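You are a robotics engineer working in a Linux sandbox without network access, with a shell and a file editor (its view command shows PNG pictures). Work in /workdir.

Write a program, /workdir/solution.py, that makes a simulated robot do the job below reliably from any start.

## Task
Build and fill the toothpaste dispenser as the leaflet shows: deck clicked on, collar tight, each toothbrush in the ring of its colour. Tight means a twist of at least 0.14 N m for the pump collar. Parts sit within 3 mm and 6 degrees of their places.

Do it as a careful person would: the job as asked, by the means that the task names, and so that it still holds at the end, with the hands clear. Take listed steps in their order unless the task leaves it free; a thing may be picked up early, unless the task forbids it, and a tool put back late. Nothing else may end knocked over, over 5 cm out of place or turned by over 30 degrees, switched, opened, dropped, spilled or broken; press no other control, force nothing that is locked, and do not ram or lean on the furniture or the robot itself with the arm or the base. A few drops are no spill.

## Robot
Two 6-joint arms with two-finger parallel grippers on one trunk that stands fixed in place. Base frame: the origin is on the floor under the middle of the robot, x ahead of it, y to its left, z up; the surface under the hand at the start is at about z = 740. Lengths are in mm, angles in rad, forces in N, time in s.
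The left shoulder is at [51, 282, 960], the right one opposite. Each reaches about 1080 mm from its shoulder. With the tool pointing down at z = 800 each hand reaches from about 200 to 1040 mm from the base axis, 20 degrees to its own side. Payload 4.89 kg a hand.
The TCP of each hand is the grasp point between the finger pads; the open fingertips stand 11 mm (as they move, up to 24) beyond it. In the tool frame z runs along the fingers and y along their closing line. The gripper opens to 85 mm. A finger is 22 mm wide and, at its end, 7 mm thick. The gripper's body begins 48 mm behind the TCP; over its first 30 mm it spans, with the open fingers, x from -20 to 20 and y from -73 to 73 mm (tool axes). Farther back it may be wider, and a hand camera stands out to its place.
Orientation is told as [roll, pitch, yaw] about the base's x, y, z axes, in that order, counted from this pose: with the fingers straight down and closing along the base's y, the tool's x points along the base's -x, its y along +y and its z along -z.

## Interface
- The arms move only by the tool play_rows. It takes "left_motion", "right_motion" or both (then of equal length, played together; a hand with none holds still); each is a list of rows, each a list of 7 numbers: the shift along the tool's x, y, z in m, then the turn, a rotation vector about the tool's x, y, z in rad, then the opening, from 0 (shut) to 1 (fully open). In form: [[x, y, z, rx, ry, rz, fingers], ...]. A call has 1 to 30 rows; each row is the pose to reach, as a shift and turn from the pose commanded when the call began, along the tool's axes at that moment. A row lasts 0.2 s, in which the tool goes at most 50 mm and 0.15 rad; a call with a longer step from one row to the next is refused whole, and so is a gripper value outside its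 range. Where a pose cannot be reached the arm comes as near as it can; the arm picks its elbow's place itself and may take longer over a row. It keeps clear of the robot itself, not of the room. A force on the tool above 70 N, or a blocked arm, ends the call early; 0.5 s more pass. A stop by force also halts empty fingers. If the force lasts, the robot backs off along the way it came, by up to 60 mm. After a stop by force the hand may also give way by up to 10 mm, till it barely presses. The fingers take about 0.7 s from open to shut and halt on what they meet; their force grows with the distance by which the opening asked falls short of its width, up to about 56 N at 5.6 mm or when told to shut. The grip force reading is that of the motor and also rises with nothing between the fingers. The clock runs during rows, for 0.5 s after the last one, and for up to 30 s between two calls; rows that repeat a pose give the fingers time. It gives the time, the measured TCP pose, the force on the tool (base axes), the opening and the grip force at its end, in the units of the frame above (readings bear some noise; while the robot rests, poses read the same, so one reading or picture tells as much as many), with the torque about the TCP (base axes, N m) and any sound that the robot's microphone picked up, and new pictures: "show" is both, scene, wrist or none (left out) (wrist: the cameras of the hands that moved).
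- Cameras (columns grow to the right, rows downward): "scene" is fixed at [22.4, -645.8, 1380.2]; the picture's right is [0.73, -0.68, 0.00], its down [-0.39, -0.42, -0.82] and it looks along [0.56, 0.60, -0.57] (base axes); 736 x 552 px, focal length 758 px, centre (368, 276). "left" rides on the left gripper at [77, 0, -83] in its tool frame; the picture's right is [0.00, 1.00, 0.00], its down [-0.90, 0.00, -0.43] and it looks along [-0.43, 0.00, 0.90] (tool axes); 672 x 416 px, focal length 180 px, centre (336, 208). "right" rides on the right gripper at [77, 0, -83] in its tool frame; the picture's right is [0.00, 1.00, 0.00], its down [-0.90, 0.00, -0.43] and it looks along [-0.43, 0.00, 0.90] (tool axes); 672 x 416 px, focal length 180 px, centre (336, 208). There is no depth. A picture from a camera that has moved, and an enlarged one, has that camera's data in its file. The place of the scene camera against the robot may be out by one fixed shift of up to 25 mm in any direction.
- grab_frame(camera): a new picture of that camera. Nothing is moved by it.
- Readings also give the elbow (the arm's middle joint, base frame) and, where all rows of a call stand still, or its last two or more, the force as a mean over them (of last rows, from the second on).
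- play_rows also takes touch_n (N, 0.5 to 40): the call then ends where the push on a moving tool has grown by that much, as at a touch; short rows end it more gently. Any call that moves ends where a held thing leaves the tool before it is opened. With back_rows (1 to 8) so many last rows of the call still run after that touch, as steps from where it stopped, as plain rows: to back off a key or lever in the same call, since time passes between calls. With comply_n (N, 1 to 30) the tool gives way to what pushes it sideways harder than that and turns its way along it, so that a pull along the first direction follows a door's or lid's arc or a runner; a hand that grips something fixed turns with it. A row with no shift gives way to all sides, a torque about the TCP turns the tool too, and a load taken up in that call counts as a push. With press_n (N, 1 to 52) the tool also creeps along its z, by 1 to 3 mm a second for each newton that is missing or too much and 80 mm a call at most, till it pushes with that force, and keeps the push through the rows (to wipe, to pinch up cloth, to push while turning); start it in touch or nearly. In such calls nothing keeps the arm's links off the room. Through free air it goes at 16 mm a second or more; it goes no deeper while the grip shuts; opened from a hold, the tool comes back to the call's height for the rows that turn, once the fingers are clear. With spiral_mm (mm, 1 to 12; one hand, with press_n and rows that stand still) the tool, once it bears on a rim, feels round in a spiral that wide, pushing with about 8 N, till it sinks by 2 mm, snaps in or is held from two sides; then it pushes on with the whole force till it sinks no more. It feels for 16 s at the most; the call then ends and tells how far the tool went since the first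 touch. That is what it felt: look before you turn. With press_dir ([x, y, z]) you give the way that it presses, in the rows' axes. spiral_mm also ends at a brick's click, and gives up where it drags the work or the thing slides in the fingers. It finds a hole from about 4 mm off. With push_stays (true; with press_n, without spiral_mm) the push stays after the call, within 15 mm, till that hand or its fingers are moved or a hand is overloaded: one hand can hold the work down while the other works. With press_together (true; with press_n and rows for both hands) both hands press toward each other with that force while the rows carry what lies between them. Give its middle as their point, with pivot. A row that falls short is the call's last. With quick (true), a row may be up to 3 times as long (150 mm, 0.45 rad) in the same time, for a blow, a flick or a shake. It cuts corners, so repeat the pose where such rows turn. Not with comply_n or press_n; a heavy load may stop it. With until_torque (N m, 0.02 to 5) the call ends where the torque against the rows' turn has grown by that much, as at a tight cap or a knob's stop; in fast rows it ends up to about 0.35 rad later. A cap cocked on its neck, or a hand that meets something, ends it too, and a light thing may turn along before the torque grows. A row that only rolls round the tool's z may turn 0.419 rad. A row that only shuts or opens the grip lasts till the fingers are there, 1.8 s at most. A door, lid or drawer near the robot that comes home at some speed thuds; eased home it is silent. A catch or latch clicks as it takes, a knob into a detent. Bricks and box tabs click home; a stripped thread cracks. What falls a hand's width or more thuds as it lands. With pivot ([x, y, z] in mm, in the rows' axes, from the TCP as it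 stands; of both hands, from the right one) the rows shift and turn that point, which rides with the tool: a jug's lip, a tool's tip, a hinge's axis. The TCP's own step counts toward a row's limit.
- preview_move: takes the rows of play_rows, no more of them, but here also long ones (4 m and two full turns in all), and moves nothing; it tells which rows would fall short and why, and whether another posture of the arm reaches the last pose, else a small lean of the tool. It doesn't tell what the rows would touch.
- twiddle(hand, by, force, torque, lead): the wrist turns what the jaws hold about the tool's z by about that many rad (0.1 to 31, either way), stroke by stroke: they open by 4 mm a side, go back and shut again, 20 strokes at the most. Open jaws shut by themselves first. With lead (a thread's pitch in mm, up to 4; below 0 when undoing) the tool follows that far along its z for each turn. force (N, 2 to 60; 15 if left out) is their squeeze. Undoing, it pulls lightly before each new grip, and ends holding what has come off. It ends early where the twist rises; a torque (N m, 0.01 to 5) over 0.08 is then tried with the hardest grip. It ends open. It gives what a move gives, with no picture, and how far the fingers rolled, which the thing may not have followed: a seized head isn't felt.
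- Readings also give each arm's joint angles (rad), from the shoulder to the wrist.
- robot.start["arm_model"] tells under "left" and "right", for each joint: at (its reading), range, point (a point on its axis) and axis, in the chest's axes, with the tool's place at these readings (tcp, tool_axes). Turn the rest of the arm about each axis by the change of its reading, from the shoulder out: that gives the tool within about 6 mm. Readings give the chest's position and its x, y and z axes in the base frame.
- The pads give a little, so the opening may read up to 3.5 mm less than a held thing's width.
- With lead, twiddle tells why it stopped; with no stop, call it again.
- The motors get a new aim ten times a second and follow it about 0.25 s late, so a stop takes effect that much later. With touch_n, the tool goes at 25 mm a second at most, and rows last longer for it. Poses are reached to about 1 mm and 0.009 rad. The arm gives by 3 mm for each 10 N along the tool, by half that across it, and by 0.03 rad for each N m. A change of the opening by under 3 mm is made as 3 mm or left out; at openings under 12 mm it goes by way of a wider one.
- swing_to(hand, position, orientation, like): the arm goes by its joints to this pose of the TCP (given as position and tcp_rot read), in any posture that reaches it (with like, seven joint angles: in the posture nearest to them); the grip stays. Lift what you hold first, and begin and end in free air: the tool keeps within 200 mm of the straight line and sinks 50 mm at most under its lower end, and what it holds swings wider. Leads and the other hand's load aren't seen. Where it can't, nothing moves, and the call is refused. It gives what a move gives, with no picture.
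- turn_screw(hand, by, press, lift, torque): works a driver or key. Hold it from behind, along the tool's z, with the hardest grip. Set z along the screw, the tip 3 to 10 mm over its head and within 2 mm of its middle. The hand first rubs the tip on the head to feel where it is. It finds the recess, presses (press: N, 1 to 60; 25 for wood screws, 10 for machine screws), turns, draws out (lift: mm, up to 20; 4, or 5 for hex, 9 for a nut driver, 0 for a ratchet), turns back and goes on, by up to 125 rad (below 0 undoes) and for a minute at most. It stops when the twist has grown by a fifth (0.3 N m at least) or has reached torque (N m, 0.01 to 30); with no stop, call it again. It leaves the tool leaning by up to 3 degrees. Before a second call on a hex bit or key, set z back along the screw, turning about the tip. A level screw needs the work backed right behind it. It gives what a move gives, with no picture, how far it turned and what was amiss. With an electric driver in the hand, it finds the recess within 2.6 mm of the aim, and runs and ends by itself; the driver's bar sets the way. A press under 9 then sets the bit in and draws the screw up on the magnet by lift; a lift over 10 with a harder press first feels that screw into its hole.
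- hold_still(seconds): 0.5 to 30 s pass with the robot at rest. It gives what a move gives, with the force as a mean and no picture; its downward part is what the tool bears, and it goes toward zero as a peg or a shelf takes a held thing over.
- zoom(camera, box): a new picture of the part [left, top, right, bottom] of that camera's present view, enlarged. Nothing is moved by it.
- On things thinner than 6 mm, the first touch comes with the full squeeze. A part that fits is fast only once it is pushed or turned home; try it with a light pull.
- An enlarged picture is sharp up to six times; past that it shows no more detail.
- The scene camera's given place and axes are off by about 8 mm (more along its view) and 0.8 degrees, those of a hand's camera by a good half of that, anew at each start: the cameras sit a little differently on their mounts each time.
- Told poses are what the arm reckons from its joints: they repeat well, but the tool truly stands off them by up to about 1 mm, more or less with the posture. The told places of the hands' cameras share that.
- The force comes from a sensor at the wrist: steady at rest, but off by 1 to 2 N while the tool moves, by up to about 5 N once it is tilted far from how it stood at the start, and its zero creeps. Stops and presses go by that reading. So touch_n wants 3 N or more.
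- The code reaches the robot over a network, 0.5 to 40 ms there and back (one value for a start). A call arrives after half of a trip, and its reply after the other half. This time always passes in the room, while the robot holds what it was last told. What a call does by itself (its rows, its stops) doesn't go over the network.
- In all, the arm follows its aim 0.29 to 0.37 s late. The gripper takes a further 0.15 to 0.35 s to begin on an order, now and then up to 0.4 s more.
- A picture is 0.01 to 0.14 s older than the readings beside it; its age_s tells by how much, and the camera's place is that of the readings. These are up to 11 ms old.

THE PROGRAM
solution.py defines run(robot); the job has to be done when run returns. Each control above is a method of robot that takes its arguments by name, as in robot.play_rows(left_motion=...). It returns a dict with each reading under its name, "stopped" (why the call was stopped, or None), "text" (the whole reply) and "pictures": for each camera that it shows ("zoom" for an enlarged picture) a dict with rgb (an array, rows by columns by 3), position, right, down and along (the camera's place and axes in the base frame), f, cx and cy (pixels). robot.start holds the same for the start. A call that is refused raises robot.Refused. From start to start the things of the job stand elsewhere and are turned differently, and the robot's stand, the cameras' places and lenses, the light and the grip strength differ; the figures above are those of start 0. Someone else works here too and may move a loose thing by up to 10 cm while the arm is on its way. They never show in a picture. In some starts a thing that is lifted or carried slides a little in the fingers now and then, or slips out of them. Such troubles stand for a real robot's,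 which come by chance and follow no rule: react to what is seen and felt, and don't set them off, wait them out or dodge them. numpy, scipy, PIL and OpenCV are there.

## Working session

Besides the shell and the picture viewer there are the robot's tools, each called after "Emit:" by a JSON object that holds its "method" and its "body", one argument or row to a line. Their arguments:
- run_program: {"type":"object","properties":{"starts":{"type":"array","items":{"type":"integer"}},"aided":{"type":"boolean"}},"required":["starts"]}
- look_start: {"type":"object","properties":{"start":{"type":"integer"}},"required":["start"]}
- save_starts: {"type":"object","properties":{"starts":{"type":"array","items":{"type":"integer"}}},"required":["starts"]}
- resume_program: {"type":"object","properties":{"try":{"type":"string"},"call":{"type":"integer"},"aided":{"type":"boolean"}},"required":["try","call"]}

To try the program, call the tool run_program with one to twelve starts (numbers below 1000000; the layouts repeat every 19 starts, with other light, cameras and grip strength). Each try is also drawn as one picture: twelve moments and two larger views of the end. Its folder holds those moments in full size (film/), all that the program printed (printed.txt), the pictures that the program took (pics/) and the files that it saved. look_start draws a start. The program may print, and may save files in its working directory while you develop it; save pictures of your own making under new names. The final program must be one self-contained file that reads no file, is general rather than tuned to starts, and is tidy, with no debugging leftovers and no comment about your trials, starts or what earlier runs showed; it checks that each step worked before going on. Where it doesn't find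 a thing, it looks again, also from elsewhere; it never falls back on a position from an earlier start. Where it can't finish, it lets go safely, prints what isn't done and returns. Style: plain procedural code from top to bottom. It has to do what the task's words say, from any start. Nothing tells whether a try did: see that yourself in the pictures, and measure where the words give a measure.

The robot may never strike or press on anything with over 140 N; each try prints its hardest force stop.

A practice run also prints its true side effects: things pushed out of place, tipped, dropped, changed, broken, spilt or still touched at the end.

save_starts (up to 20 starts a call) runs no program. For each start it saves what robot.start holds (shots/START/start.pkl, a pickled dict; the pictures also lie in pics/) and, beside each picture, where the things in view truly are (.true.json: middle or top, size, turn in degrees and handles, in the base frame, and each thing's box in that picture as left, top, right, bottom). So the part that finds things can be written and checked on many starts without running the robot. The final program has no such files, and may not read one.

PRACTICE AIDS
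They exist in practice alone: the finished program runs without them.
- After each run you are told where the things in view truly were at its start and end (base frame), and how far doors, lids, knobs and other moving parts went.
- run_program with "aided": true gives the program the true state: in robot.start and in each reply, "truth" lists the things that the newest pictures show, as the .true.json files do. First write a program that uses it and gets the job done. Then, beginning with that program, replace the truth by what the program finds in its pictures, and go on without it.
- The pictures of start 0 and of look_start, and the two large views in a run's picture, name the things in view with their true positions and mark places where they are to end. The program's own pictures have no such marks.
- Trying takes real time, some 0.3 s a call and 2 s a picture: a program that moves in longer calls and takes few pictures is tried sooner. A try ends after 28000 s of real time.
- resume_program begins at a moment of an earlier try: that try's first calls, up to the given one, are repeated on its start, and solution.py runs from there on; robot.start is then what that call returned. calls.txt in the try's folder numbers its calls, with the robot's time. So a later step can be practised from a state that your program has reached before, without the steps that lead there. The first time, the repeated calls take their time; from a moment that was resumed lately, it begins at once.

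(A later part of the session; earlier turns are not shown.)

```bash
cd /workdir && cat src/30_edges.py src/40_camera.py src/45_detect.py
```

```text
# ---------------------------------------------------------------- fitting outlines to pictures

# how far a thing may be from where it is believed to be: shifts along x, y, z and turns about them
STANDING = (5, 5, 0.7, 0.004, 0.004, 0.1)
LOOSE = (5, 5, 5, 0.08, 0.08, 0.1)
SEATED = (0.8, 0.8, 0.2, 0.005, 0.005, 0.02)
PLACED = (1.2, 1.2, 0.6, 0.012, 0.012, 0.035)
GRIPPED = (0.5, 0.8, 0.3, 0.01, 0.01, 0.02)
SLID = (3, 0.6, 3, 0.02, 0.1, 0.04)
SEEN = 0.17


def project(view, points):
    seen = (points - view["eye"]) @ view["axes"]
    return view["f"] * seen[..., :2] / np.maximum(seen[..., 2:], 1.0) + view["centre"]


def onto_plane(view, pixels, z):
    rays = np.c_[(pixels - view["centre"]) / view["f"], np.ones(len(pixels))] @ view["axes"].T
    return view["eye"] + rays * ((z - view["eye"][2]) / rays[:, 2:])


def in_picture(view, pixels, border=0):
    height, width = view["rgb"].shape[:2]
    return ((pixels >= border) & (pixels <= (width - 1 - border, height - 1 - border))).all(-1)


def sample(image, pixels):
    """Image values at a two-dimensional array of pixel positions."""
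    return cv2.remap(image, pixels.astype(np.float32), None, cv2.INTER_LINEAR,
                     borderMode=cv2.BORDER_REPLICATE)


def hidden(eye, points, bodies):
    """Which points are covered, seen from the eye, by one of the (model, pose) bodies."""
    covered = np.zeros(len(points), bool)
    for model, pose in bodies:
        origin = apply(inverse(pose), eye)
        rays = (points - eye) @ pose[:3, :3]
        slabs = (model["corners"][[0, -1], None] - origin) / np.where(np.abs(rays) < 1e-9, 1e-9, rays)
        near = np.flatnonzero((slabs.min(0).max(1) <= np.minimum(slabs.max(0).min(1), 1)) & ~covered)
        if not len(near):
            continue
        a, b, c = (model["faces"] - origin).transpose(1, 0, 2)
        facing = (a * model["normals"]).sum(1) < 0
        a, b, c, normals, rays = a[facing], b[facing], c[facing], model["normals"][facing], rays[near]
        through = (rays @ np.cross(a, b).T <= 0) & (rays @ np.cross(b, c).T <= 0) & (rays @ np.cross(c, a).T <= 0)
        covered[near] = (through & (rays @ normals.T < (a * normals).sum(1) - 0.05)).any(1)
    return covered


def contour(model, pose, view, bodies, spacing=5.0):
    """Evenly spaced visible spots on a model's outline: edge numbers and shares along them."""
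    edges = model["edges"]
    toward = apply(inverse(pose), view["eye"]) - edges[:, 0]
    front = (edges[:, 2:] * toward[:, None]).sum(2) > 0
    drawn = np.flatnonzero((front[:, 0] != front[:, 1]) | (model["sharp"] & front.all(1)))
    ends = project(view, apply(pose, edges[drawn, :2]))
    lengths = np.clip(np.linalg.norm(ends[:, 1] - ends[:, 0], axis=1), 1e-6, 1500)
    total = np.cumsum(lengths)
    spots = np.arange(spacing / 2, total[-1], max(spacing, total[-1] / 1200))
    which = np.searchsorted(total, spots)
    numbers, shares = drawn[which], 1 - (total[which] - spots) / lengths[which]
    points = apply(pose, edge_points(model, numbers, shares) + 0.2 * edges[numbers, 2:].sum(1))
    keep = in_picture(view, project(view, points), 4)
    keep[keep] = ~hidden(view["eye"], points[keep], [(model, pose), *bodies, *view["bodies"]])
    return numbers[keep], shares[keep]


def edge_points(model, numbers, shares):
    edges = model["edges"][numbers]
    return edges[:, 0] + shares[:, None] * (edges[:, 1] - edges[:, 0])


def edge_profiles(model, pose, view, numbers, shares, reach, scale):
    """The picture's edges across the outline, to reach pixels on either side: their strength and how their colour suits."""
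    points = apply(pose, edge_points(model, numbers, shares))
    along = unit(model["edges"][numbers, 1] - model["edges"][numbers, 0]) @ pose[:3, :3].T
    pixels = project(view, points)
    tangent = unit(project(view, points + 0.1 * along) - pixels)[:, None]
    across = tangent[..., ::-1] * (1, -1)
    grid = pixels[:, None] + np.arange(-reach - 1, reach + 2)[:, None] * across
    colours = sum(sample(view["rgb"], grid + side * tangent) for side in (-1.5, 0, 1.5)) / 3
    strength = np.linalg.norm(colours[:, 2:] - colours[:, :-2], axis=2)
    names, which = np.unique(model["edge_colours"][numbers], return_inverse=True)
    beside = [labels_at(view["labels"], grid[:, 2:-2] + side * (1.5 + scale) * across) for side in (-1, 1)]
    own = np.array([likeness(name) for name in names])[which[:, None], beside].max(0)
    return points, across[:, 0], strength, np.clip(2 * own, 0.3, 1)


def nearest_edges(strength, suits, spread):
    """For each profile the offset of the likeliest edge, and how clear that edge is (0 to 1)."""
    before, middle, after = strength[:, :-2], strength[:, 1:-1], strength[:, 2:]
    offsets = np.arange(middle.shape[1]) - middle.shape[1] // 2
    peaks = np.where((middle >= before) & (middle > after), np.maximum(middle - 4, 0), 0)
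    best = np.arange(len(peaks)), (suits * peaks ** 0.7 * np.exp(-0.5 * (offsets / spread) ** 2)).argmax(1)
    fraction = 0.5 * (after[best] - before[best]) / np.maximum(2 * middle[best] - before[best] - after[best], 1e-6)
    return offsets[best[1]] + np.clip(fraction, -0.5, 0.5), suits[best] * peaks[best] / (peaks[best] + 15)


def pixel_rates(view, points, across):
    """How many pixels each point moves across its edge for each mm along x, y and z."""
    seen = (points - view["eye"]) @ view["axes"]
    depthwise = -(seen[:, :2] * across).sum(1) / seen[:, 2]
    return view["f"] / seen[:, 2:] * np.c_[across, depthwise] @ view["axes"].T


def edge_matches(model, pose, view, bodies, spread):
    """Outline points, the ways across their edges, the picture's edges along those ways, and weights."""
    numbers, shares = contour(model, pose, view, bodies)
    if len(numbers) < 8:
        return np.zeros((0, 3)), np.zeros((0, 3)), np.zeros(0), np.zeros(0)
    scale = view["f"] / max((apply(pose, model["middle"]) - view["eye"]) @ view["axes"][:, 2], 60)
    spread = np.clip(spread * scale, 1.2, 40)
    points, across, strength, suits = edge_profiles(model, pose, view, numbers, shares, int(2.5 * spread) + 2, scale)
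    offsets, clarity = nearest_edges(strength, suits, spread)
    rates = pixel_rates(view, points, across)
    weights = clarity / (1 + (offsets / (0.7 * spread)) ** 2) ** 2
    return points, unit(rates), offsets / np.linalg.norm(rates, axis=1), weights


def refine(model, pose, views, bodies, slack, frame, change, spreads):
    """Draws a model onto the nearest edges. Gives the share of its outline found, its change and its pose."""
    local, origin, stiffness = inverse(frame) @ pose, np.zeros(3), np.diag(0.25 / np.square(slack))
    for spread in spreads:
        pose = frame @ nudged(local, change, origin)
        matches = [edge_matches(model, pose, view, bodies, spread) for view in views]
        points, ways, gaps, weights = map(np.concatenate, zip(*matches))
        if len(points) < 15:
            return 0.0, change, pose
        ways = ways @ frame[:3, :3]
        rates = np.c_[ways, np.cross(apply(inverse(frame), points) - change[:3], ways)]
        change = change + np.linalg.solve(rates.T * weights @ rates + stiffness,
                                          rates.T @ (weights * gaps) - stiffness @ change)
    rarity = (ways @ np.linalg.inv(ways.T @ ways / len(ways) + 0.08 * np.eye(3)) * ways).sum(1)
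    return weights @ rarity / rarity.mean() / (len(weights) + 10), change, frame @ nudged(local, change, origin)


def fit(model, pose, views, bodies, slack, frame=None, tries=16):
    """The pose near the given one in which a model best fits the views, and the share of its outline found.

    slack tells how far it may plausibly have shifted along and turned about the axes of frame.
    """
    frame = shift(*apply(pose, model["middle"])) if frame is None else frame
    spreads = [spread for spread in (2.5, 1.5, 0.8, 0.4, 0.25) if spread <= max(slack)]
    random = np.random.default_rng(0)
    best = refine(model, pose, views, bodies, slack, frame, np.zeros(6), spreads[-3:])
    for k in range(tries):
        draw = random.normal(size=6) * slack
        start = draw * 2 * k / tries if k < tries / 2 else best[1] + 0.3 * draw
        trial = refine(model, pose, views, bodies, slack, frame, start, spreads)
        if trial[0] > best[0] + 0.01:
            best = trial
    found, change, _ = refine(model, pose, views, bodies, slack, frame, best[1], (0.4, 0.25, 0.25))
    if slack is STANDING:
        change[2:5] = 0
    return frame @ nudged(inverse(frame) @ pose, change, np.zeros(3)), found


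# ---------------------------------------------------------------- the wrist cameras

RING_HUES = ((0, 16), (46, 14), (128, 28), (224, 22))


def camera_pose(picture):
    pose = shift(*picture["position"])
    pose[:3, :3] = Rotation.from_matrix(np.c_[picture["right"], picture["down"], picture["along"]]).as_matrix()
    return pose


def mounted(view, mount):
    """The view with its told place corrected by the camera's error on its mount."""
    camera = view["told"] @ mount
    return {**view, "eye": camera[:3, 3], "axes": camera[:3, :3]}


def view_of(picture, mount, grey, bodies):
    view = mounted({"rgb": cv2.GaussianBlur(picture["rgb"].astype(np.float32), (0, 0), 0.7),
                    "told": camera_pose(picture), "f": picture["f"], "bodies": bodies,
                    "centre": np.array([picture["cx"], picture["cy"]]) - 0.5}, mount)
    return {**view, "labels": colour_labels(view, grey)}


def ring_centres(view):
    """The middles of the four coloured rings of the deck as it lies on the table, or None."""
    hue, saturation, _ = cv2.split(cv2.cvtColor(view["rgb"] / 255, cv2.COLOR_RGB2HSV))
    discs = []
    for wanted, band in RING_HUES:
        mask = (np.abs((hue - wanted + 180) % 360 - 180) < band) & (saturation > 0.38)
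        discs.append([])
        for outline in cv2.findContours(mask.astype(np.uint8), cv2.RETR_LIST, cv2.CHAIN_APPROX_NONE)[0]:
            if len(outline) > 20:
                flat = onto_plane(view, outline[:, 0], TABLE + DECK_TOP)[:, :2].astype(np.float32)
                centre, radius = cv2.minEnclosingCircle(flat)
                if 9 < radius < 14 and cv2.contourArea(flat) > 2.4 * radius ** 2:
                    discs[-1].append((*centre, TABLE + DECK_TOP))
    for row in itertools.product(*discs):
        steps = np.diff(row, axis=0)
        if np.abs(steps - steps.mean(0)).max() < 2.5 and abs(np.linalg.norm(steps.mean(0)) - 34) < 5:
            return np.array(row)
    return None


def deck_pose(rings):
    along = rings[-1] - rings[0]
    return (shift(*rings.mean(0)) @ turn("z", np.degrees(np.arctan2(along[1], along[0])))
            @ shift(-np.mean(list(RING_X.values())), -RING_Y, -DECK_TOP))


def solve_mount(views):
    """How a camera sits on its mount, from several views of the deck. Gives that and the deck's pose, or None."""
    found = [(view, rings) for view in views if (rings := ring_centres(view)) is not None]
    if len(found) < 3:
        return None
    origin, rough = np.zeros(3), deck_pose(found[-1][1])
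    spots = [(x, RING_Y, DECK_TOP) for x in RING_X.values()]

    def unpack(values):
        return nudged(np.eye(4), values, origin), rough @ shift(*values[6:8]) @ turn("z", values[8])

    def misses(values):
        mount, deck = unpack(values)
        seen = [onto_plane(mounted(view, mount), project(view, rings), TABLE + DECK_TOP) for view, rings in found]
        return np.r_[(seen - apply(deck, spots)).ravel(), values[:3] / 40, values[3:6] * 30]

    mount, deck = unpack(least_squares(misses, np.zeros(9), x_scale="jac").x)
    stiffness = np.diag(0.25 / np.square([9, 9, 9, 0.1, 0.1, 0.1, 9, 9, 0.001, 0.003, 0.003, 0.1]))
    for spread in (1.2, 0.8, 0.6, 0.4, 0.4):
        rates, gaps, weights = [], [], []
        for view in views:
            view = mounted(view, mount)
            points, ways, gap, weight = edge_matches(MODELS["deck"], deck, view, [], spread)
            rates.append(np.c_[-ways @ view["axes"], -np.cross(points - view["eye"], ways) @ view["axes"],
                               ways, np.cross(points - deck[:3, 3], ways)])
            gaps.append(gap)
            weights.append(weight)
        agreement = min(weight.sum() / max(len(weight), 1) for weight in weights)
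        rates, gaps, weights = map(np.concatenate, (rates, gaps, weights))
        step = np.linalg.solve(rates.T * weights @ rates + stiffness, rates.T @ (weights * gaps))
        mount, deck = mount @ nudged(np.eye(4), step, origin), nudged(deck, step[6:], deck[:3, 3])
    return (mount, deck) if agreement > 0.2 else None


# ---------------------------------------------------------------- finding things by colour and shape

# log(red / green) and log(blue / green), with the deck's grey as neutral
TINTS = {"plain": [(0, 0), (0.06, -0.07)], "pale": [(-0.14, -0.01), (-0.06, -0.06)],
         "room": [(0.09, -0.19), (0.14, -0.3)],
         "table": [(0.15, -0.13), (0.21, -0.23)], "wood": [(0.26, -0.36), (0.3, -0.44)],
         "yellow": [(0.27, -0.62), (0.3, -1.2)], "red": [(0.5, -0.22), (1, -0.1)],
         "green": [(-0.03, -0.5), (-0.5, -0.7)], "blue": [(0.06, 0.24), (-0.25, 0.55)],
         "teal": [(-0.28, -0.14), (-0.7, -0.15)], "azure": [(-0.28, 0.17), (-0.55, 0.29)]}
COLOURS = [*TINTS, "covered"]
COVERED = len(TINTS)
MIXTURES = {"any": dict.fromkeys(TINTS, 1), "plain": {"plain": 1, "room": 0.6, "pale": 0.4},
            "pale": {"pale": 1, "plain": 0.4, "teal": 0.4}, "label": {"teal": 1, "pale": 0.7, "plain": 0.4},
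            "paper": {**dict.fromkeys(TINTS, 0.5), "plain": 1, "table": 0.1}}
COMPASS = lathe([(1, 0)], corners=12)[1, :, :2].astype(np.float32)


@functools.cache
def likeness(colour):
    return np.array([MIXTURES.get(colour, {colour: 1}).get(seen, 0) for seen in COLOURS], np.float32)


def colour_labels(view, grey):
    """The colour of each pixel, given the camera's picture of grey. Until that is known, all counts as plain."""
    if grey is None:
        return np.zeros(view["rgb"].shape[:2], np.uint8)
    levels = np.log(view["rgb"] / grey.astype(np.float32) + 6)
    red, blue = levels[..., 0] - levels[..., 1], levels[..., 2] - levels[..., 1]
    distances = [np.minimum(*[(red - u) ** 2 + (blue - v) ** 2 for u, v in pair]) for pair in TINTS.values()]
    labels = np.argmin(distances, axis=0).astype(np.uint8)
    for model, pose in view["bodies"]:
        labels[silhouette(view, model, pose)] = COVERED
    return labels


def silhouette(view, model, pose):
    mask = np.zeros(view["rgb"].shape[:2], np.uint8)
    for face in np.clip(project(view, apply(pose, model["faces"])), -9999, 9999).round().astype(np.int32):
        cv2.fillConvexPoly(mask, face, 1)
    return cv2.dilate(mask, np.ones((5, 5))) > 0


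def labels_at(labels, pixels):
    """The labels at pixel positions; outside the picture all counts as covered."""
    height, width = labels.shape
    columns, rows = np.moveaxis(np.rint(np.clip(pixels, -1, (width, height))).astype(np.int32), -1, 0)
    within = (columns >= 0) & (columns < width) & (rows >= 0) & (rows < height)
    return np.where(within, labels.take(rows * width + columns, mode="clip"), COVERED)


def table_limits(views):
    """The nearest and the farthest corner of the table top, as far as the views show it."""
    xs, ys = np.arange(150, 1400, 5.0), np.arange(-1100, 1100, 5.0)
    grid = np.stack(np.meshgrid(xs, ys, [TABLE]), axis=-1)[:, :, 0]
    labels = np.array([labels_at(view["labels"], project(view, grid)) for view in views])
    bare = (labels == COLOURS.index("table")).sum(0) > 0.4 * (labels != COVERED).sum(0)
    return np.transpose([values[bare.sum(k) > 0.3 * bare.sum(k).max()][[0, -1]] for k, values in enumerate((xs, ys))])


def inside(limits, points):
    """How far points lie within the edges of the table."""
    return np.minimum(points[..., :2] - limits[0], limits[1] - points[..., :2]).min(-1)


def unexplained(view, known, table):
    """The view's labels without what the known things and the room around the table account for."""
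    labels = view["labels"].copy()
    for model, pose in known:
        own = np.max([likeness(colour) for colour in set(model["colours"]) - {"any"}], axis=0) > 0
        labels[silhouette(view, model, pose) & own[labels]] = COVERED
    rows, columns = np.nonzero(labels <= COLOURS.index("room"))
    beyond = inside(table, onto_plane(view, np.c_[columns, rows], TABLE)) < 3
    labels[rows[beyond], columns[beyond]] = COVERED
    return labels


def colour_scores(model, poses, views, labels, contrast=0.7):
    """For each pose, how well the views show the model's colours there and other colours around it."""
    chosen = np.flatnonzero(model["dot_colours"] != "any")[:90]
    wanted = np.array([likeness(colour) for colour in model["dot_colours"][chosen]])
    foreign = np.r_[1 - wanted.max(0)[:-1], 0.7]
    dots = np.r_[model["dots"][chosen], model["extremes"]] @ poses[:, :3, :3].transpose(0, 2, 1) + poses[:, None, :3, 3]
    hits, around, seen = np.zeros((3, len(poses)))
    for view, label in zip(views, labels):
        pixels = project(view, dots).astype(np.float32)
        shown, pixels = labels_at(label, pixels[:, :len(chosen)]), pixels[:, len(chosen):]
        weight = (shown != COVERED).mean(1)
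        scale = view["f"] / np.maximum((dots[:, 0] - view["eye"]) @ view["axes"][:, 2], 50)
        halo = np.take_along_axis(pixels, (pixels @ COMPASS.T).argmax(1)[:, :, None], axis=1) + 7 * scale[:, None, None] * COMPASS
        halo = np.concatenate([halo, (halo + np.roll(halo, 1, axis=1)) / 2], axis=1)
        hits += wanted[np.arange(len(chosen)), shown].mean(1)
        around += weight * foreign[labels_at(label, halo)].mean(1)
        seen += weight
    return hits / (seen + 0.25) * (1 - contrast + contrast * around / (seen + 1e-6))


def turned(poses, middle, angles, steps):
    """Poses turned about the vertical through a middle point and moved over the table."""
    motions = np.tile(np.eye(4), (len(poses), 1, 1))
    motions[:, :3, :3] = Rotation.from_rotvec(np.outer(angles, UP)).as_matrix()
    pivots = poses[:, :3, :3] @ middle + poses[:, :3, 3]
    motions[:, :3, 3] = pivots + steps * (1, 1, 0) - (motions[:, :3, :3] @ pivots[:, :, None])[:, :, 0]
    return motions @ poses


def coloured_spots(colour, height, views, labels, random):
    """Places at a height where the views show a colour, with small patches not crowded out by large ones."""
    spots = [np.zeros((0, 3))]
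    for view, label in zip(views, labels):
        _, patches, stats, _ = cv2.connectedComponentsWithStats(cv2.erode((label == colour).astype(np.uint8), None))
        pixels = np.argwhere(patches > 0)
        share = stats[patches[patches > 0], 4] ** -0.5
        spots.append(onto_plane(view, pixels[random.random(len(pixels)) < share, ::-1], height))
    spots = np.concatenate(spots)
    shown = np.array([labels_at(label, project(view, spots)) for view, label in zip(views, labels)])
    return random.permutation(spots[(shown == COLOURS.index("table")).sum(0) <= 0.5 * (shown != COVERED).sum(0)])


def likely_poses(model, attitude, views, labels):
    """A few distinct poses, in one attitude and height, at which the colours suit a model."""
    random, middle, colours = np.random.default_rng(0), model["middle"], list(model["dot_colours"])
    main = likeness(max(sorted(set(colours) - {"any"}), key=colours.count)).argmax()
    spots = coloured_spots(main, apply(attitude, middle)[2], views, labels, random)
    if not len(spots):
        return []
    poses = turned(np.tile(attitude, (2000, 1, 1)), middle, random.uniform(0, 2 * np.pi, 2000),
                   np.resize(spots, (2000, 3)) - apply(attitude, middle))
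    size = np.ptp(model["corners"], axis=0).max()
    for reach in (1, 0.6, 0.3, 0.15, 0):
        scores, best = colour_scores(model, poses, views, labels), []
        while len(best) < 16 and scores.max() > 0.12:
            best.append((scores.max(), poses[scores.argmax()]))
            apart = np.linalg.norm((poses - best[-1][1])[:, :3] @ np.c_[model["corners"], np.ones(8)].T, axis=1).max(1)
            scores[apart < 0.2 * size + 8] = 0
        if not best or reach == 0:
            return [pose for score, pose in best[:6] if score > 0.75 * best[0][0]]
        noise = random.normal(size=(len(best) * 30, 3)) * reach
        noise[::30] = 0
        poses = turned(np.repeat([pose for _, pose in best], 30, axis=0), middle, 0.3 * noise[:, 2], (4 + size / 15) * noise)


def detect(model, guesses, attitudes, views, known, table):
    """The best supported pose of a thing, near a guess or anywhere in one of the attitudes, and its support (0 to 1)."""
    labels = [unexplained(view, known, table) for view in views]

    def best_of(poses, tries):
        fits = [fit(model, pose, views, known, STANDING, tries=tries) for pose in poses]
        return max(((pose, found * colour_scores(model, pose[None], views, labels)[0]) for pose, found in fits),
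                   key=lambda result: result[1])

    rough = [pose for attitude in attitudes for pose in likely_poses(model, attitude, views, labels)]
    if rough:
        pose, _ = best_of([best_of(rough, 2)[0]], 10)
        guesses = [*guesses, *turned(np.tile(pose, (8, 1, 1)), model["middle"] * UP, np.arange(8) * np.pi / 4, np.zeros(3))]
    return best_of([best_of(guesses, 2)[0]], 6) if guesses else (None, 0.0)


def detect_among(model, poses, views, known):
    """The best supported pose of a thing that lies in about one of many poses, and its support (0 to 1)."""
    labels = [view["labels"] for view in views]
    poses = poses[np.argsort(-colour_scores(model, poses, views, labels, 0))]
    for count, used, spreads in ((1500, views[::2], (2.5, 1.5, 0.8)), (100, views, (2.5, 1.5, 0.8, 0.4)), (10, views, (1.5, 0.8, 0.4, 0.4))):
        found, _, poses = map(np.array, zip(*[refine(model, pose, used, known, LOOSE, shift(*apply(pose, model["middle"])), np.zeros(6), spreads)
                                              for pose in poses[:count]]))
        supports = found * colour_scores(model, poses, views, labels, 0)
        poses = poses[np.argsort(-supports)]
    return poses[0], supports.max()


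def facing(name, pose, views):
    """The pose of a brush or the paddle, turned so that its bristles or ribs are where the views show them."""
    def bristles(option):
        return sum(likeness("plain")[labels_at(view["labels"], project(view, apply(option, BRISTLE_TIPS)))].sum() for view in views)

    def ribs(option):
        frontal = [view for view in views if unit(apply(inverse(option), view["eye"]))[1] < -0.3]
        return sum(fit(PADDLE_RIBS, option, [view], [], GRIPPED, tries=2)[1] - 0.15 for view in frontal)

    return max((pose, pose @ turn("z", 180)), key=bristles if name in BRUSHES else ribs) if name in HOMES else pose
```

```bash
cd /workdir && cat src/50_arm.py; sed -n 1,200p src/60_plan.py
```

```text
# ---------------------------------------------------------------- the arms and their grippers

UPPER_ARM, FOREARM, WRIST_ASIDE, WRIST_LINK, HAND_LENGTH = 425.0, 392.0, 134.0, 100.0, 242.0
OPEN = 85.0


def shoulder(hand):
    return np.array([60.0, 420.0 * SIDE[hand], 960.0])


def joints(hand, tool):
    """The six joint angles for a tool pose, elbow up, or None if it is out of reach."""
    side, pointing = SIDE[hand], tool[:3, 2]
    wrist = tool[:3, 3] - HAND_LENGTH * pointing - shoulder(hand)
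    if wrist[0] < 150 or np.hypot(*wrist[:2]) < 220 or pointing[2] > -0.45:
        return None
    bearing = np.arctan2(wrist[1], wrist[0]) + side * np.arcsin(WRIST_ASIDE / np.hypot(*wrist[:2]))
    outward, aside = turn("z", np.degrees(bearing))[:3, :2].T
    link = unit(np.cross(pointing, aside))
    end = wrist - WRIST_LINK * link
    out, up = end @ outward, end[2]
    stretch = (out ** 2 + up ** 2 - UPPER_ARM ** 2 - FOREARM ** 2) / (2 * UPPER_ARM * FOREARM)
    roll = side * np.arctan2(np.cross(link, tool[:3, 0]) @ pointing, -link @ tool[:3, 0])
    if stretch > 0.97 or abs(roll) > 3.02:
        return None
    elbow = np.arccos(stretch)
    lift = np.arctan2(out, up) - np.arctan2(FOREARM * np.sin(elbow), UPPER_ARM + FOREARM * stretch)
    return np.array([bearing, lift, elbow, np.arctan2(link @ outward, link[2]), np.arccos(-side * pointing @ aside), roll])


def posture(hand, angles):
    """The tool pose for the joint angles, and the arm's line from the elbow to the wrist."""
    side = SIDE[hand]
    bearing, lift, elbow, pitch, swing, roll = angles
    outward, aside = turn("z", np.degrees(bearing))[:3, :2].T
    upper, fore, link = (outward * np.sin(a) + UP * np.cos(a) for a in (lift, lift + elbow, pitch))
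    pointing = -side * np.cos(swing) * aside + np.sin(swing) * np.cross(aside, link)
    across = np.cross(pointing, link) * np.sin(side * roll) - link * np.cos(roll)
    chain = shoulder(hand) + np.cumsum([UPPER_ARM * upper, FOREARM * fore, -side * WRIST_ASIDE * aside,
                                        WRIST_LINK * link], axis=0)
    tool = shift(*(chain[-1] + HAND_LENGTH * pointing))
    tool[:3, :3] = np.c_[across, np.cross(pointing, across), pointing]
    return tool, chain


def fingertip(opening):
    """How far the fingertips stand beyond the TCP."""
    return np.sqrt(57.15 ** 2 - (opening / 2 - 5.5) ** 2) - 32.5


def gripper_boxes(opening):
    half, tip = opening / 2, fingertip(opening)
    finger = [(11, half, half + 7, tip - 38, tip), (11, half + 7, half + 14, tip - 38, tip - 6),
              (17, half, half + 32, tip - 60, tip - 33), (20, 8, 55 + 18 * opening / OPEN, -90, tip - 60)]
    body = [(-20, 20, -42, 42, -98, -48), (-40, 40, -40, 40, -200, -96), (-54, -30, -17, 17, -122, -78),
            (40, 66, -14, 14, -142, -110), (64, 100, -16, 16, -120, -80)]
    return [(-x, x, *sorted((side * y0, side * y1)), z0, z1) for x, y0, y1, z0, z1 in finger for side in (-1, 1)] + body


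@functools.cache
def gripper_model(opening):
    """What a wrist camera sees of its own gripper, a little enlarged."""
    return mesh([("black", box(*np.add(limits, [-1.5, 1.5, -0.7, 0.7, 0, 1.5]))) for limits in gripper_boxes(opening)[:9]])


@functools.cache
def gripper_dots(opening):
    dots = []
    for limits in np.reshape(gripper_boxes(opening), (-1, 3, 2)):
        spacing = 4 if limits[2, 1] > -30 else 9
        lines = [np.linspace(low, high, int((high - low) / spacing) + 2) for low, high in limits]
        grid = np.stack(np.meshgrid(*lines), axis=-1).reshape(-1, 3)
        dots.append(grid[np.isclose(grid[:, :, None], limits).any((1, 2))])
    return np.concatenate(dots)


def arm_dots(hand, angles):
    """Dots on the underside of the forearm and the wrist."""
    chain = posture(hand, angles)[1]
    middles = np.concatenate([np.linspace(a, b, 8) for a, b in itertools.pairwise(chain)])
    bowl = lathe([(0, -65), (32, -56), (56, -32), (65, 0)], corners=10).reshape(-1, 3)
    return (middles[:, None] + bowl).reshape(-1, 3)


def tool_pose(job, hand):
    pose = shift(*job["reading"][hand + "_position"])
    pose[:3, :3] = Rotation.from_euler("xyz", job["reading"][hand + "_tcp_rot"]).as_matrix()
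    return pose @ DOWN


def line(start, end, pace=40.0):
    """Poses along the straight way between two poses, at most pace apart."""
    step = np.r_[end[:3, 3] - start[:3, 3], rotation_vector(end @ inverse(start))]
    count = int(max(np.linalg.norm(step[:3]) / pace, np.linalg.norm(step[3:]) / 0.13)) + 1
    return [nudged(start, step * k / count, start[:3, 3]) for k in range(1, count + 1)]


def lag(job, hand):
    return np.linalg.norm((tool_pose(job, hand) - job["aim"][hand])[:3, 3])


def play(job, hand, poses, **options):
    """Sends a hand through the poses, one a row. Tells whether it came to the end."""
    for first in range(0, len(poses), 22):
        batch = poses[first:first + 22]
        steps = [inverse(job["aim"][hand]) @ pose for pose in batch]
        rows = [np.r_[step[:3, 3] / 1000, rotation_vector(step), job["opening"][hand] / OPEN].tolist() for step in steps]
        job["reading"], job["aim"][hand] = job["robot"].play_rows(**{hand + "_motion": rows}, **options), batch[-1]
        heard(job, hand)  # DEBUG
        job["clicked"] |= any(sound in job["reading"]["text"] for sound in ("snap", "click"))
        if job["reading"]["stopped"]:
            job["aim"][hand] = tool_pose(job, hand)
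            return False
    if lag(job, hand) > 2 and "press_n" not in options:
        job["reading"] = job["robot"].hold_still(seconds=0.8)
    if (short := lag(job, hand)) > 2:
        note(job, "   lag", hand, (tool_pose(job, hand) - job["aim"][hand])[:3, 3])  # DEBUG
        job["aim"][hand] = tool_pose(job, hand)
    return short < 12


def move(job, hand, goal, pace=40.0, **options):
    return play(job, hand, line(job["aim"][hand], goal, pace) + [goal], **options)


def rise(job, hand, height, pace=20.0):
    return move(job, hand, shift(z=height) @ job["aim"][hand], pace)


def set_fingers(job, hand, opening):
    """Opens or shuts the fingers. Gives the opening that they then read."""
    job["opening"][hand] = float(np.clip(opening, 0, OPEN))
    play(job, hand, [job["aim"][hand]] * 3)
    return job["reading"][hand + "_gripper_width"]


def settle(job, hand, goal, spot, tolerance=0.25):
    """Goes to a pose and trims it until a spot that rides with the tool is where it should be."""
    move(job, hand, goal, 10)
    for extra in (0, 0, 0.05, 0.1, 0.15):
        tool = tool_pose(job, hand)
        miss = np.r_[apply(goal, spot) - apply(tool, spot), rotation_vector(goal @ inverse(tool))]
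        if np.abs(miss * (1, 1, 1, 40, 40, 80)).max() < tolerance + extra or np.linalg.norm(miss) > 4:
            return
        play(job, hand, [nudged(job["aim"][hand], 0.7 * miss, apply(tool, spot))] * 2)

# ---------------------------------------------------------------- room to move

MAP_CORNER = np.array([100.0, -1050.0])
MAP_SIZE = np.array([1250, 1950])
MARGINS = (1, 3, 7, 14)
HOVER = 55.0
CRUISE = 95.0
LOOKOUT = 1070.0
RELEASE = 7.0
PARKED = {hand: shift(300, 430 * SIDE[hand], 1130) @ DOWN for hand in HANDS}


def map_cells(points):
    return np.clip(np.rint(points[..., :2] - MAP_CORNER), 0, MAP_SIZE - 1).astype(np.int32)


def height_maps(job, *without):
    """The height of what stands on the table, mm by mm, once for each margin around the things."""
    faces = np.concatenate([apply(pose, MODELS[name]["faces"]) for name, pose in job["poses"].items() if name not in without]
                           or [np.zeros((0, 3, 3))])
    tops, cells = faces[:, :, 2].max(1), map_cells(faces)
    heights = np.full(MAP_SIZE[::-1], TABLE, np.float32)
    for k in np.argsort(tops):
        cv2.fillConvexPoly(heights, cells[k], max(float(tops[k]), TABLE))
    maps = []
    for margin in range(1, MARGINS[-1] + 1):
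        heights = cv2.dilate(heights, cv2.getStructuringElement((cv2.MORPH_RECT, cv2.MORPH_CROSS)[margin % 2], (3, 3)))
        if margin in MARGINS:
            maps.append(heights)
    return np.dstack(maps)


def headroom(maps, points):
    """How far the points stay above everything, for each margin."""
    cells = map_cells(points)
    return (points[:, 2:] - maps[cells[:, 1], cells[:, 0]]).min(0)


def resting_poses(model, maps, spot, count=12000):
    """Many poses in which a thing may have come to rest near a spot, on whatever is there."""
    random = np.random.default_rng(0)
    dots = np.r_[model["extremes"], model["dots"][:130]] - model["middle"]
    poses = np.tile(shift(z=np.inf), (count, 1, 1))
    poses[:, :2, 3] = spot[:2] + random.normal(size=(count, 2)) * 45
    poses[:, :3, :3] = (Rotation.from_rotvec(np.outer(random.uniform(0, 2 * np.pi, count), UP))
                        * Rotation.create_group("O")[random.integers(24, size=count)]).as_matrix()
    for tilt in (0, *np.geomspace(0.3, 0.02, 20)):
        rotations = Rotation.from_rotvec(random.normal(size=(count, 3)) * (tilt, tilt, 0)).as_matrix() @ poses[:, :3, :3]
        points = dots @ rotations.transpose(0, 2, 1)
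        cells = map_cells(points[..., :2] + poses[:, None, :2, 3])
        heights = (maps[cells[..., 1], cells[..., 0], 0] - points[..., 2]).max(1)
        lower = heights < poses[:, 2, 3]
        poses[lower, :3, :3], poses[lower, 2, 3] = rotations[lower], heights[lower]
    return poses @ shift(*-model["middle"])


def stance_cost(maps, hand, tool, openings):
    """How awkward and how cramped a tool pose is; infinite if it cannot be taken."""
    angles = joints(hand, tool)
    if angles is None or abs(angles[5]) > 2.95:
        return np.inf
    dots = np.concatenate([arm_dots(hand, angles), *[apply(tool, gripper_dots(round(width))) for width in openings]])
    cramped = (np.inf, 4, 1.2, 0.3, 0)[(headroom(maps, dots) > 1).sum()]
    return cramped + (angle_between(tool[:3, 2], -UP) / 30) ** 2 + 6 * max(0.65 - angles[2], 0) + 0.1 * abs(angles[5])


def raised(hand, tool, height):
    """The tool pose lifted to at least a height, and drawn back if it is out of reach there."""
    lifted = shift(z=max(height - tool[2, 3], 0)) @ tool
    back = unit((shoulder(hand) - tool[:3, 3]) * (1, 1, 0))
    options = (shift(*(back * distance)) @ lifted for distance in range(0, 400, 10))
    return next((pose for pose in options if joints(hand, pose) is not None), None)


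def swing(hand, start, end):
    """Poses along the way on which all joints turn evenly."""
    first, last = joints(hand, start), joints(hand, end)
    rough = [posture(hand, angles)[0] for angles in np.linspace(first, last, 5)]
    count = 4 * max(len(line(a, b)) for a, b in itertools.pairwise(rough))
    shares = np.r_[0.4, np.arange(1, count), count - 0.4, count] / count
    return [posture(hand, first + share * (last - first))[0] for share in shares]


def route(job, hand, goal):
    """Poses that lead up, across and down to the goal, clear of everything, or None."""
    name, grip = job["held"][hand] or (None, None)
    maps, start = height_maps(job, name), job["aim"][hand]
    dots = gripper_dots(round(job["opening"][hand]))
    if name:
        dots = np.r_[dots, apply(grip, MODELS[name]["dots"])]

    def room(tool):
        angles = joints(hand, tool)
        return np.full(len(MARGINS), -np.inf) if angles is None else headroom(maps, np.r_[apply(tool, dots), arm_dots(hand, angles)])

    hanging = max(-(dots @ tool[2, :3]).min() for tool in (start, goal))
    for height in np.arange(max(min(start[2, 3], goal[2, 3]), TABLE + CRUISE + hanging), 1250, 20):
        a, b = raised(hand, start, height), raised(hand, goal, height)
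        if a is None or b is None or joints(hand, goal) is None:
            return None
        up, across, down = line(start, a, 25), swing(hand, a, b), line(b, goal, 25)
        if (all(room(tool)[-1] > 15 for tool in [a] + across)
                and all(room(tool)[-1] > 10 for p, q in itertools.pairwise(across) for tool in line(p, q, 15)[:-1])
                and all(room(tool)[0] >= min(room(end)[0] - 1, 0) for end, leg in ((start, up), (goal, down)) for tool in leg)):
            return up + across + down
    return None


def parked(job, hand):
    return np.linalg.norm((job["aim"][hand] - PARKED[hand])[:3, 3]) < 15


def travel(job, hand, goal):
    """Parks the other arm and brings this one to the goal. Tells whether it got there."""
    other = OTHER[hand]
    if goal is None or not (goal is PARKED[hand] or parked(job, other) or travel(job, other, PARKED[other])):
        return False
    poses = route(job, hand, goal)
    if poses is None or not play(job, hand, poses + [goal] * 2):
        note(job, "   TRAVEL FAILED", hand, poses is None, six(goal))  # DEBUG
        return False
    return job["aim"][hand] is goal or move(job, hand, goal, 10)


# ---------------------------------------------------------------- where parts are held and where they go

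def grasps(spot, width, depth, yaws, leans, drop=0.0, cost=0.0, flips=(0, 180)):
    """Ways to hold a part about a spot, with the fingertips depth beyond it.

    At yaw 0 the fingers close along the part's y. The part is let go drop short of its seat.
    """
    return [{"tool": shift(*spot) @ turn("z", yaw) @ turn("y", lean) @ DOWN @ turn("z", flip) @ shift(z=depth - fingertip(width)),
             "width": width, "drop": drop, "cost": cost}
            for yaw in yaws for lean in leans for flip in flips]


LEANS = (0, -12, 12, -25, 25)
ALL_ROUND = range(0, 180, 30)
STEEP = (-55, -45, -35, 35, 45, 55)
GRASPS = {
    "pump": (grasps((0, 0, 50), 32, 10, (0, 90), LEANS, drop=12)
             + grasps((0, 0, 74), 24, 7, ALL_ROUND, (*LEANS, -45, 45), drop=12, cost=4)),
    "brush rest": (grasps((0, 0, 43), 6, 11, (90,), LEANS) + grasps((0, 0, 45), 6, 4, (90,), STEEP, cost=1)
                   + grasps((0, 0, 43), 22, 11, (0,), (*LEANS, -38, 38), cost=2)),
    "paddle": grasps((0, 0, 52), 52, 7, (90,), LEANS, drop=17) + grasps((0, 0, 36), 52, -9.8, (90,), (-45, 45), drop=25, cost=8),
    "drawer": (grasps((0, -48, 15), 14, 8, (90,), (0,), drop=8, flips=(180,))
               + grasps((0, -46, 15), 14, 7, (90,), (10, 20), drop=30, cost=2, flips=(180,))
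               + grasps((0, -39.6, 20), 20.8, 8, (0,), (0,), drop=44, cost=3)),
    "deck": grasps((-3, 13, 26), 6, 6.5, (0,), (0,)),
    "collar": (grasps((0, 0, 9), 38, 6, ALL_ROUND, (0,), drop=5)
               + grasps((0, 0, 12), 38, 3, ALL_ROUND, (*LEANS[1:], -45, 45), drop=5, cost=2)),
    "soap holder": grasps((0, 0, 12), 62, 6, (90,), (0,), drop=2) + grasps((0, 0, 12), 62, 5, (90,), LEANS[1:3], drop=3, cost=2),
    "soap": grasps((0, 0, 16), 38, 6, (0,), (0,), drop=3.5) + grasps((0, 0, 16), 52, 6, (90,), (0,), drop=3.5),
    "tube": grasps((0, 0, 50), 35, 7, (90,), STEEP),
    **dict.fromkeys(BEAKERS, grasps((0, 0, 72), 54, 10, ALL_ROUND, LEANS) + grasps((0, 0, 66), 53.5, 8, (90,), STEEP)),
    **dict.fromkeys(BRUSHES, grasps((0, 0, 171), 12, 11, (90,), (*LEANS, -38, 38))
                    + grasps((0, -4.5, 171), 14, 11, (0,), LEANS, drop=6, cost=4)
                    + grasps((0, 0, 168), 12, -6.5, (90,), (-45, 45), drop=8, cost=8)
                    + grasps((0, -4.5, 168), 14, -6.5, (-20, -10, 0, 10, 20), (-45, 45), drop=8, cost=8)),
}

# spots by which a part that lies awkwardly can be shifted: the axes to close along, the width and the depths
SPANS = {
    "pump": [((0, 0, 38), "xy", 32, (8, -4)), ((0, 0, 14), "xy", 32, (8, -4)), ((0, 0, 72), "o", 24, (6,))],
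    "brush rest": [((0, 0, 36), "x", 6, (8, 0)), ((0, 0, 36), "y", 22, (6,)),
                   *[((x, 0, 7.5), axes, width, (5, 0)) for x in (-34, 34) for axes, width in (("y", 28), ("z", 15))]],
    "paddle": [((0, 0, 28.5), "x", 52, (0.9, -16)), ((0, 0, 28.5), "z", 57, (0.9, -14)), ((0, 0, 28.5), "y", 4.4, (-14,))],
    "drawer": [((0, 0, 15), "x", 56, (8, -4)), ((0, -44, 15), "x", 14, (8,))],
    "deck": [((x, 13, 26), "y", 6, (6, 2)) for x in (-25, -3, 20)],
    "collar": [((0, 0, 8.5), "o", 38, (6, 3)), ((0, 0, 8.5), "x", 38, (-2,)), ((0, 0, 8.5), "z", 17, (0, -10))],
    "soap holder": [((0, 0, 8), "x", 62, (5, -2)), ((0, 0, 8), "y", 50, (5, -2)), ((0, 0, 8), "z", 16, (-10,))],
    "soap": [((0, 0, 12), axes, width, (7, 2)) for axes, width in (("x", 52), ("y", 38), ("z", 24))],
    "tube": [((0, 0, 50), "x", 35, (7,)), ((0, 0, 40), "o", 33, (7, 4)), ((0, 0, 95), "x", 42, (6,)), ((0, 0, 11), "o", 12, (6,))],
    **dict.fromkeys(BEAKERS, [((0, 0, 66), "o", 53.5, (8,)), ((0, 0, 14), "o", 46, (8,))]),
    **dict.fromkeys(BRUSHES, [((0, 0, 100), "o", 13, (4,)), ((0, 0, 60), "o", 11, (3.5,)), ((0, 0, 143), "o", 6, (3.5,))]),
}
CLOSINGS = {"x": [turn("z", 90)], "y": [np.eye(4)], "z": [turn("x", 90)], "o": [turn("z", yaw) for yaw in range(0, 180, 15)]}

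# where the fingertips push a part home
PUSHES = {
    "pump": grasps((0, 0, 82), 12, 0, ALL_ROUND, (0,)) + grasps((0, 0, 82), 12, -1.5, ALL_ROUND, (-12, 12), cost=2),
    "paddle": grasps((0, 0, 57), 0, 0, (90,), (0,)) + grasps((0, 0, 57), 0, -0.4, (90,), (-12, 12), cost=2),
    "drawer": grasps((0, -61, 15), 0, 3, (90,), (0,)) + grasps((0, -57, 25), 0, 6, (0,), (0,)),
    "deck": grasps((-3, 13, 32), 0, 0, (90,), (0,)),
}

# where the fingers close round a part, once or twice, to square it in its seat, and how much wider they come
PINCHES = {"tube": [(grasps((0, 0, 152), 2, 5, (0,), LEANS[:3]), 48)],
           "soap": [(grasps((0, 0, 18), width, 4.5, (yaw,), (0,)), 10) for width, yaw in ((52, 90), (38, 0))]}
CASE_WALLS = grasps((0, -61, 55), 4, 7, (0,), LEANS) + grasps((50, 61, 55), 4, 7, (0,), LEANS) + grasps((116, 0, 55), 4, 7, (90,), LEANS)


@functools.cache
def spare_grasps(name):
    """Grasps from all sides in which both pads meet a part and nothing else of the gripper does."""
    found = []
    for spot, axes, width, depths in SPANS[name]:
        limits = np.reshape(gripper_boxes(width + 5), (-1, 1, 3, 2))
        for closing, depth in itertools.product([closing for axis in axes for closing in CLOSINGS[axis]], depths):
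```

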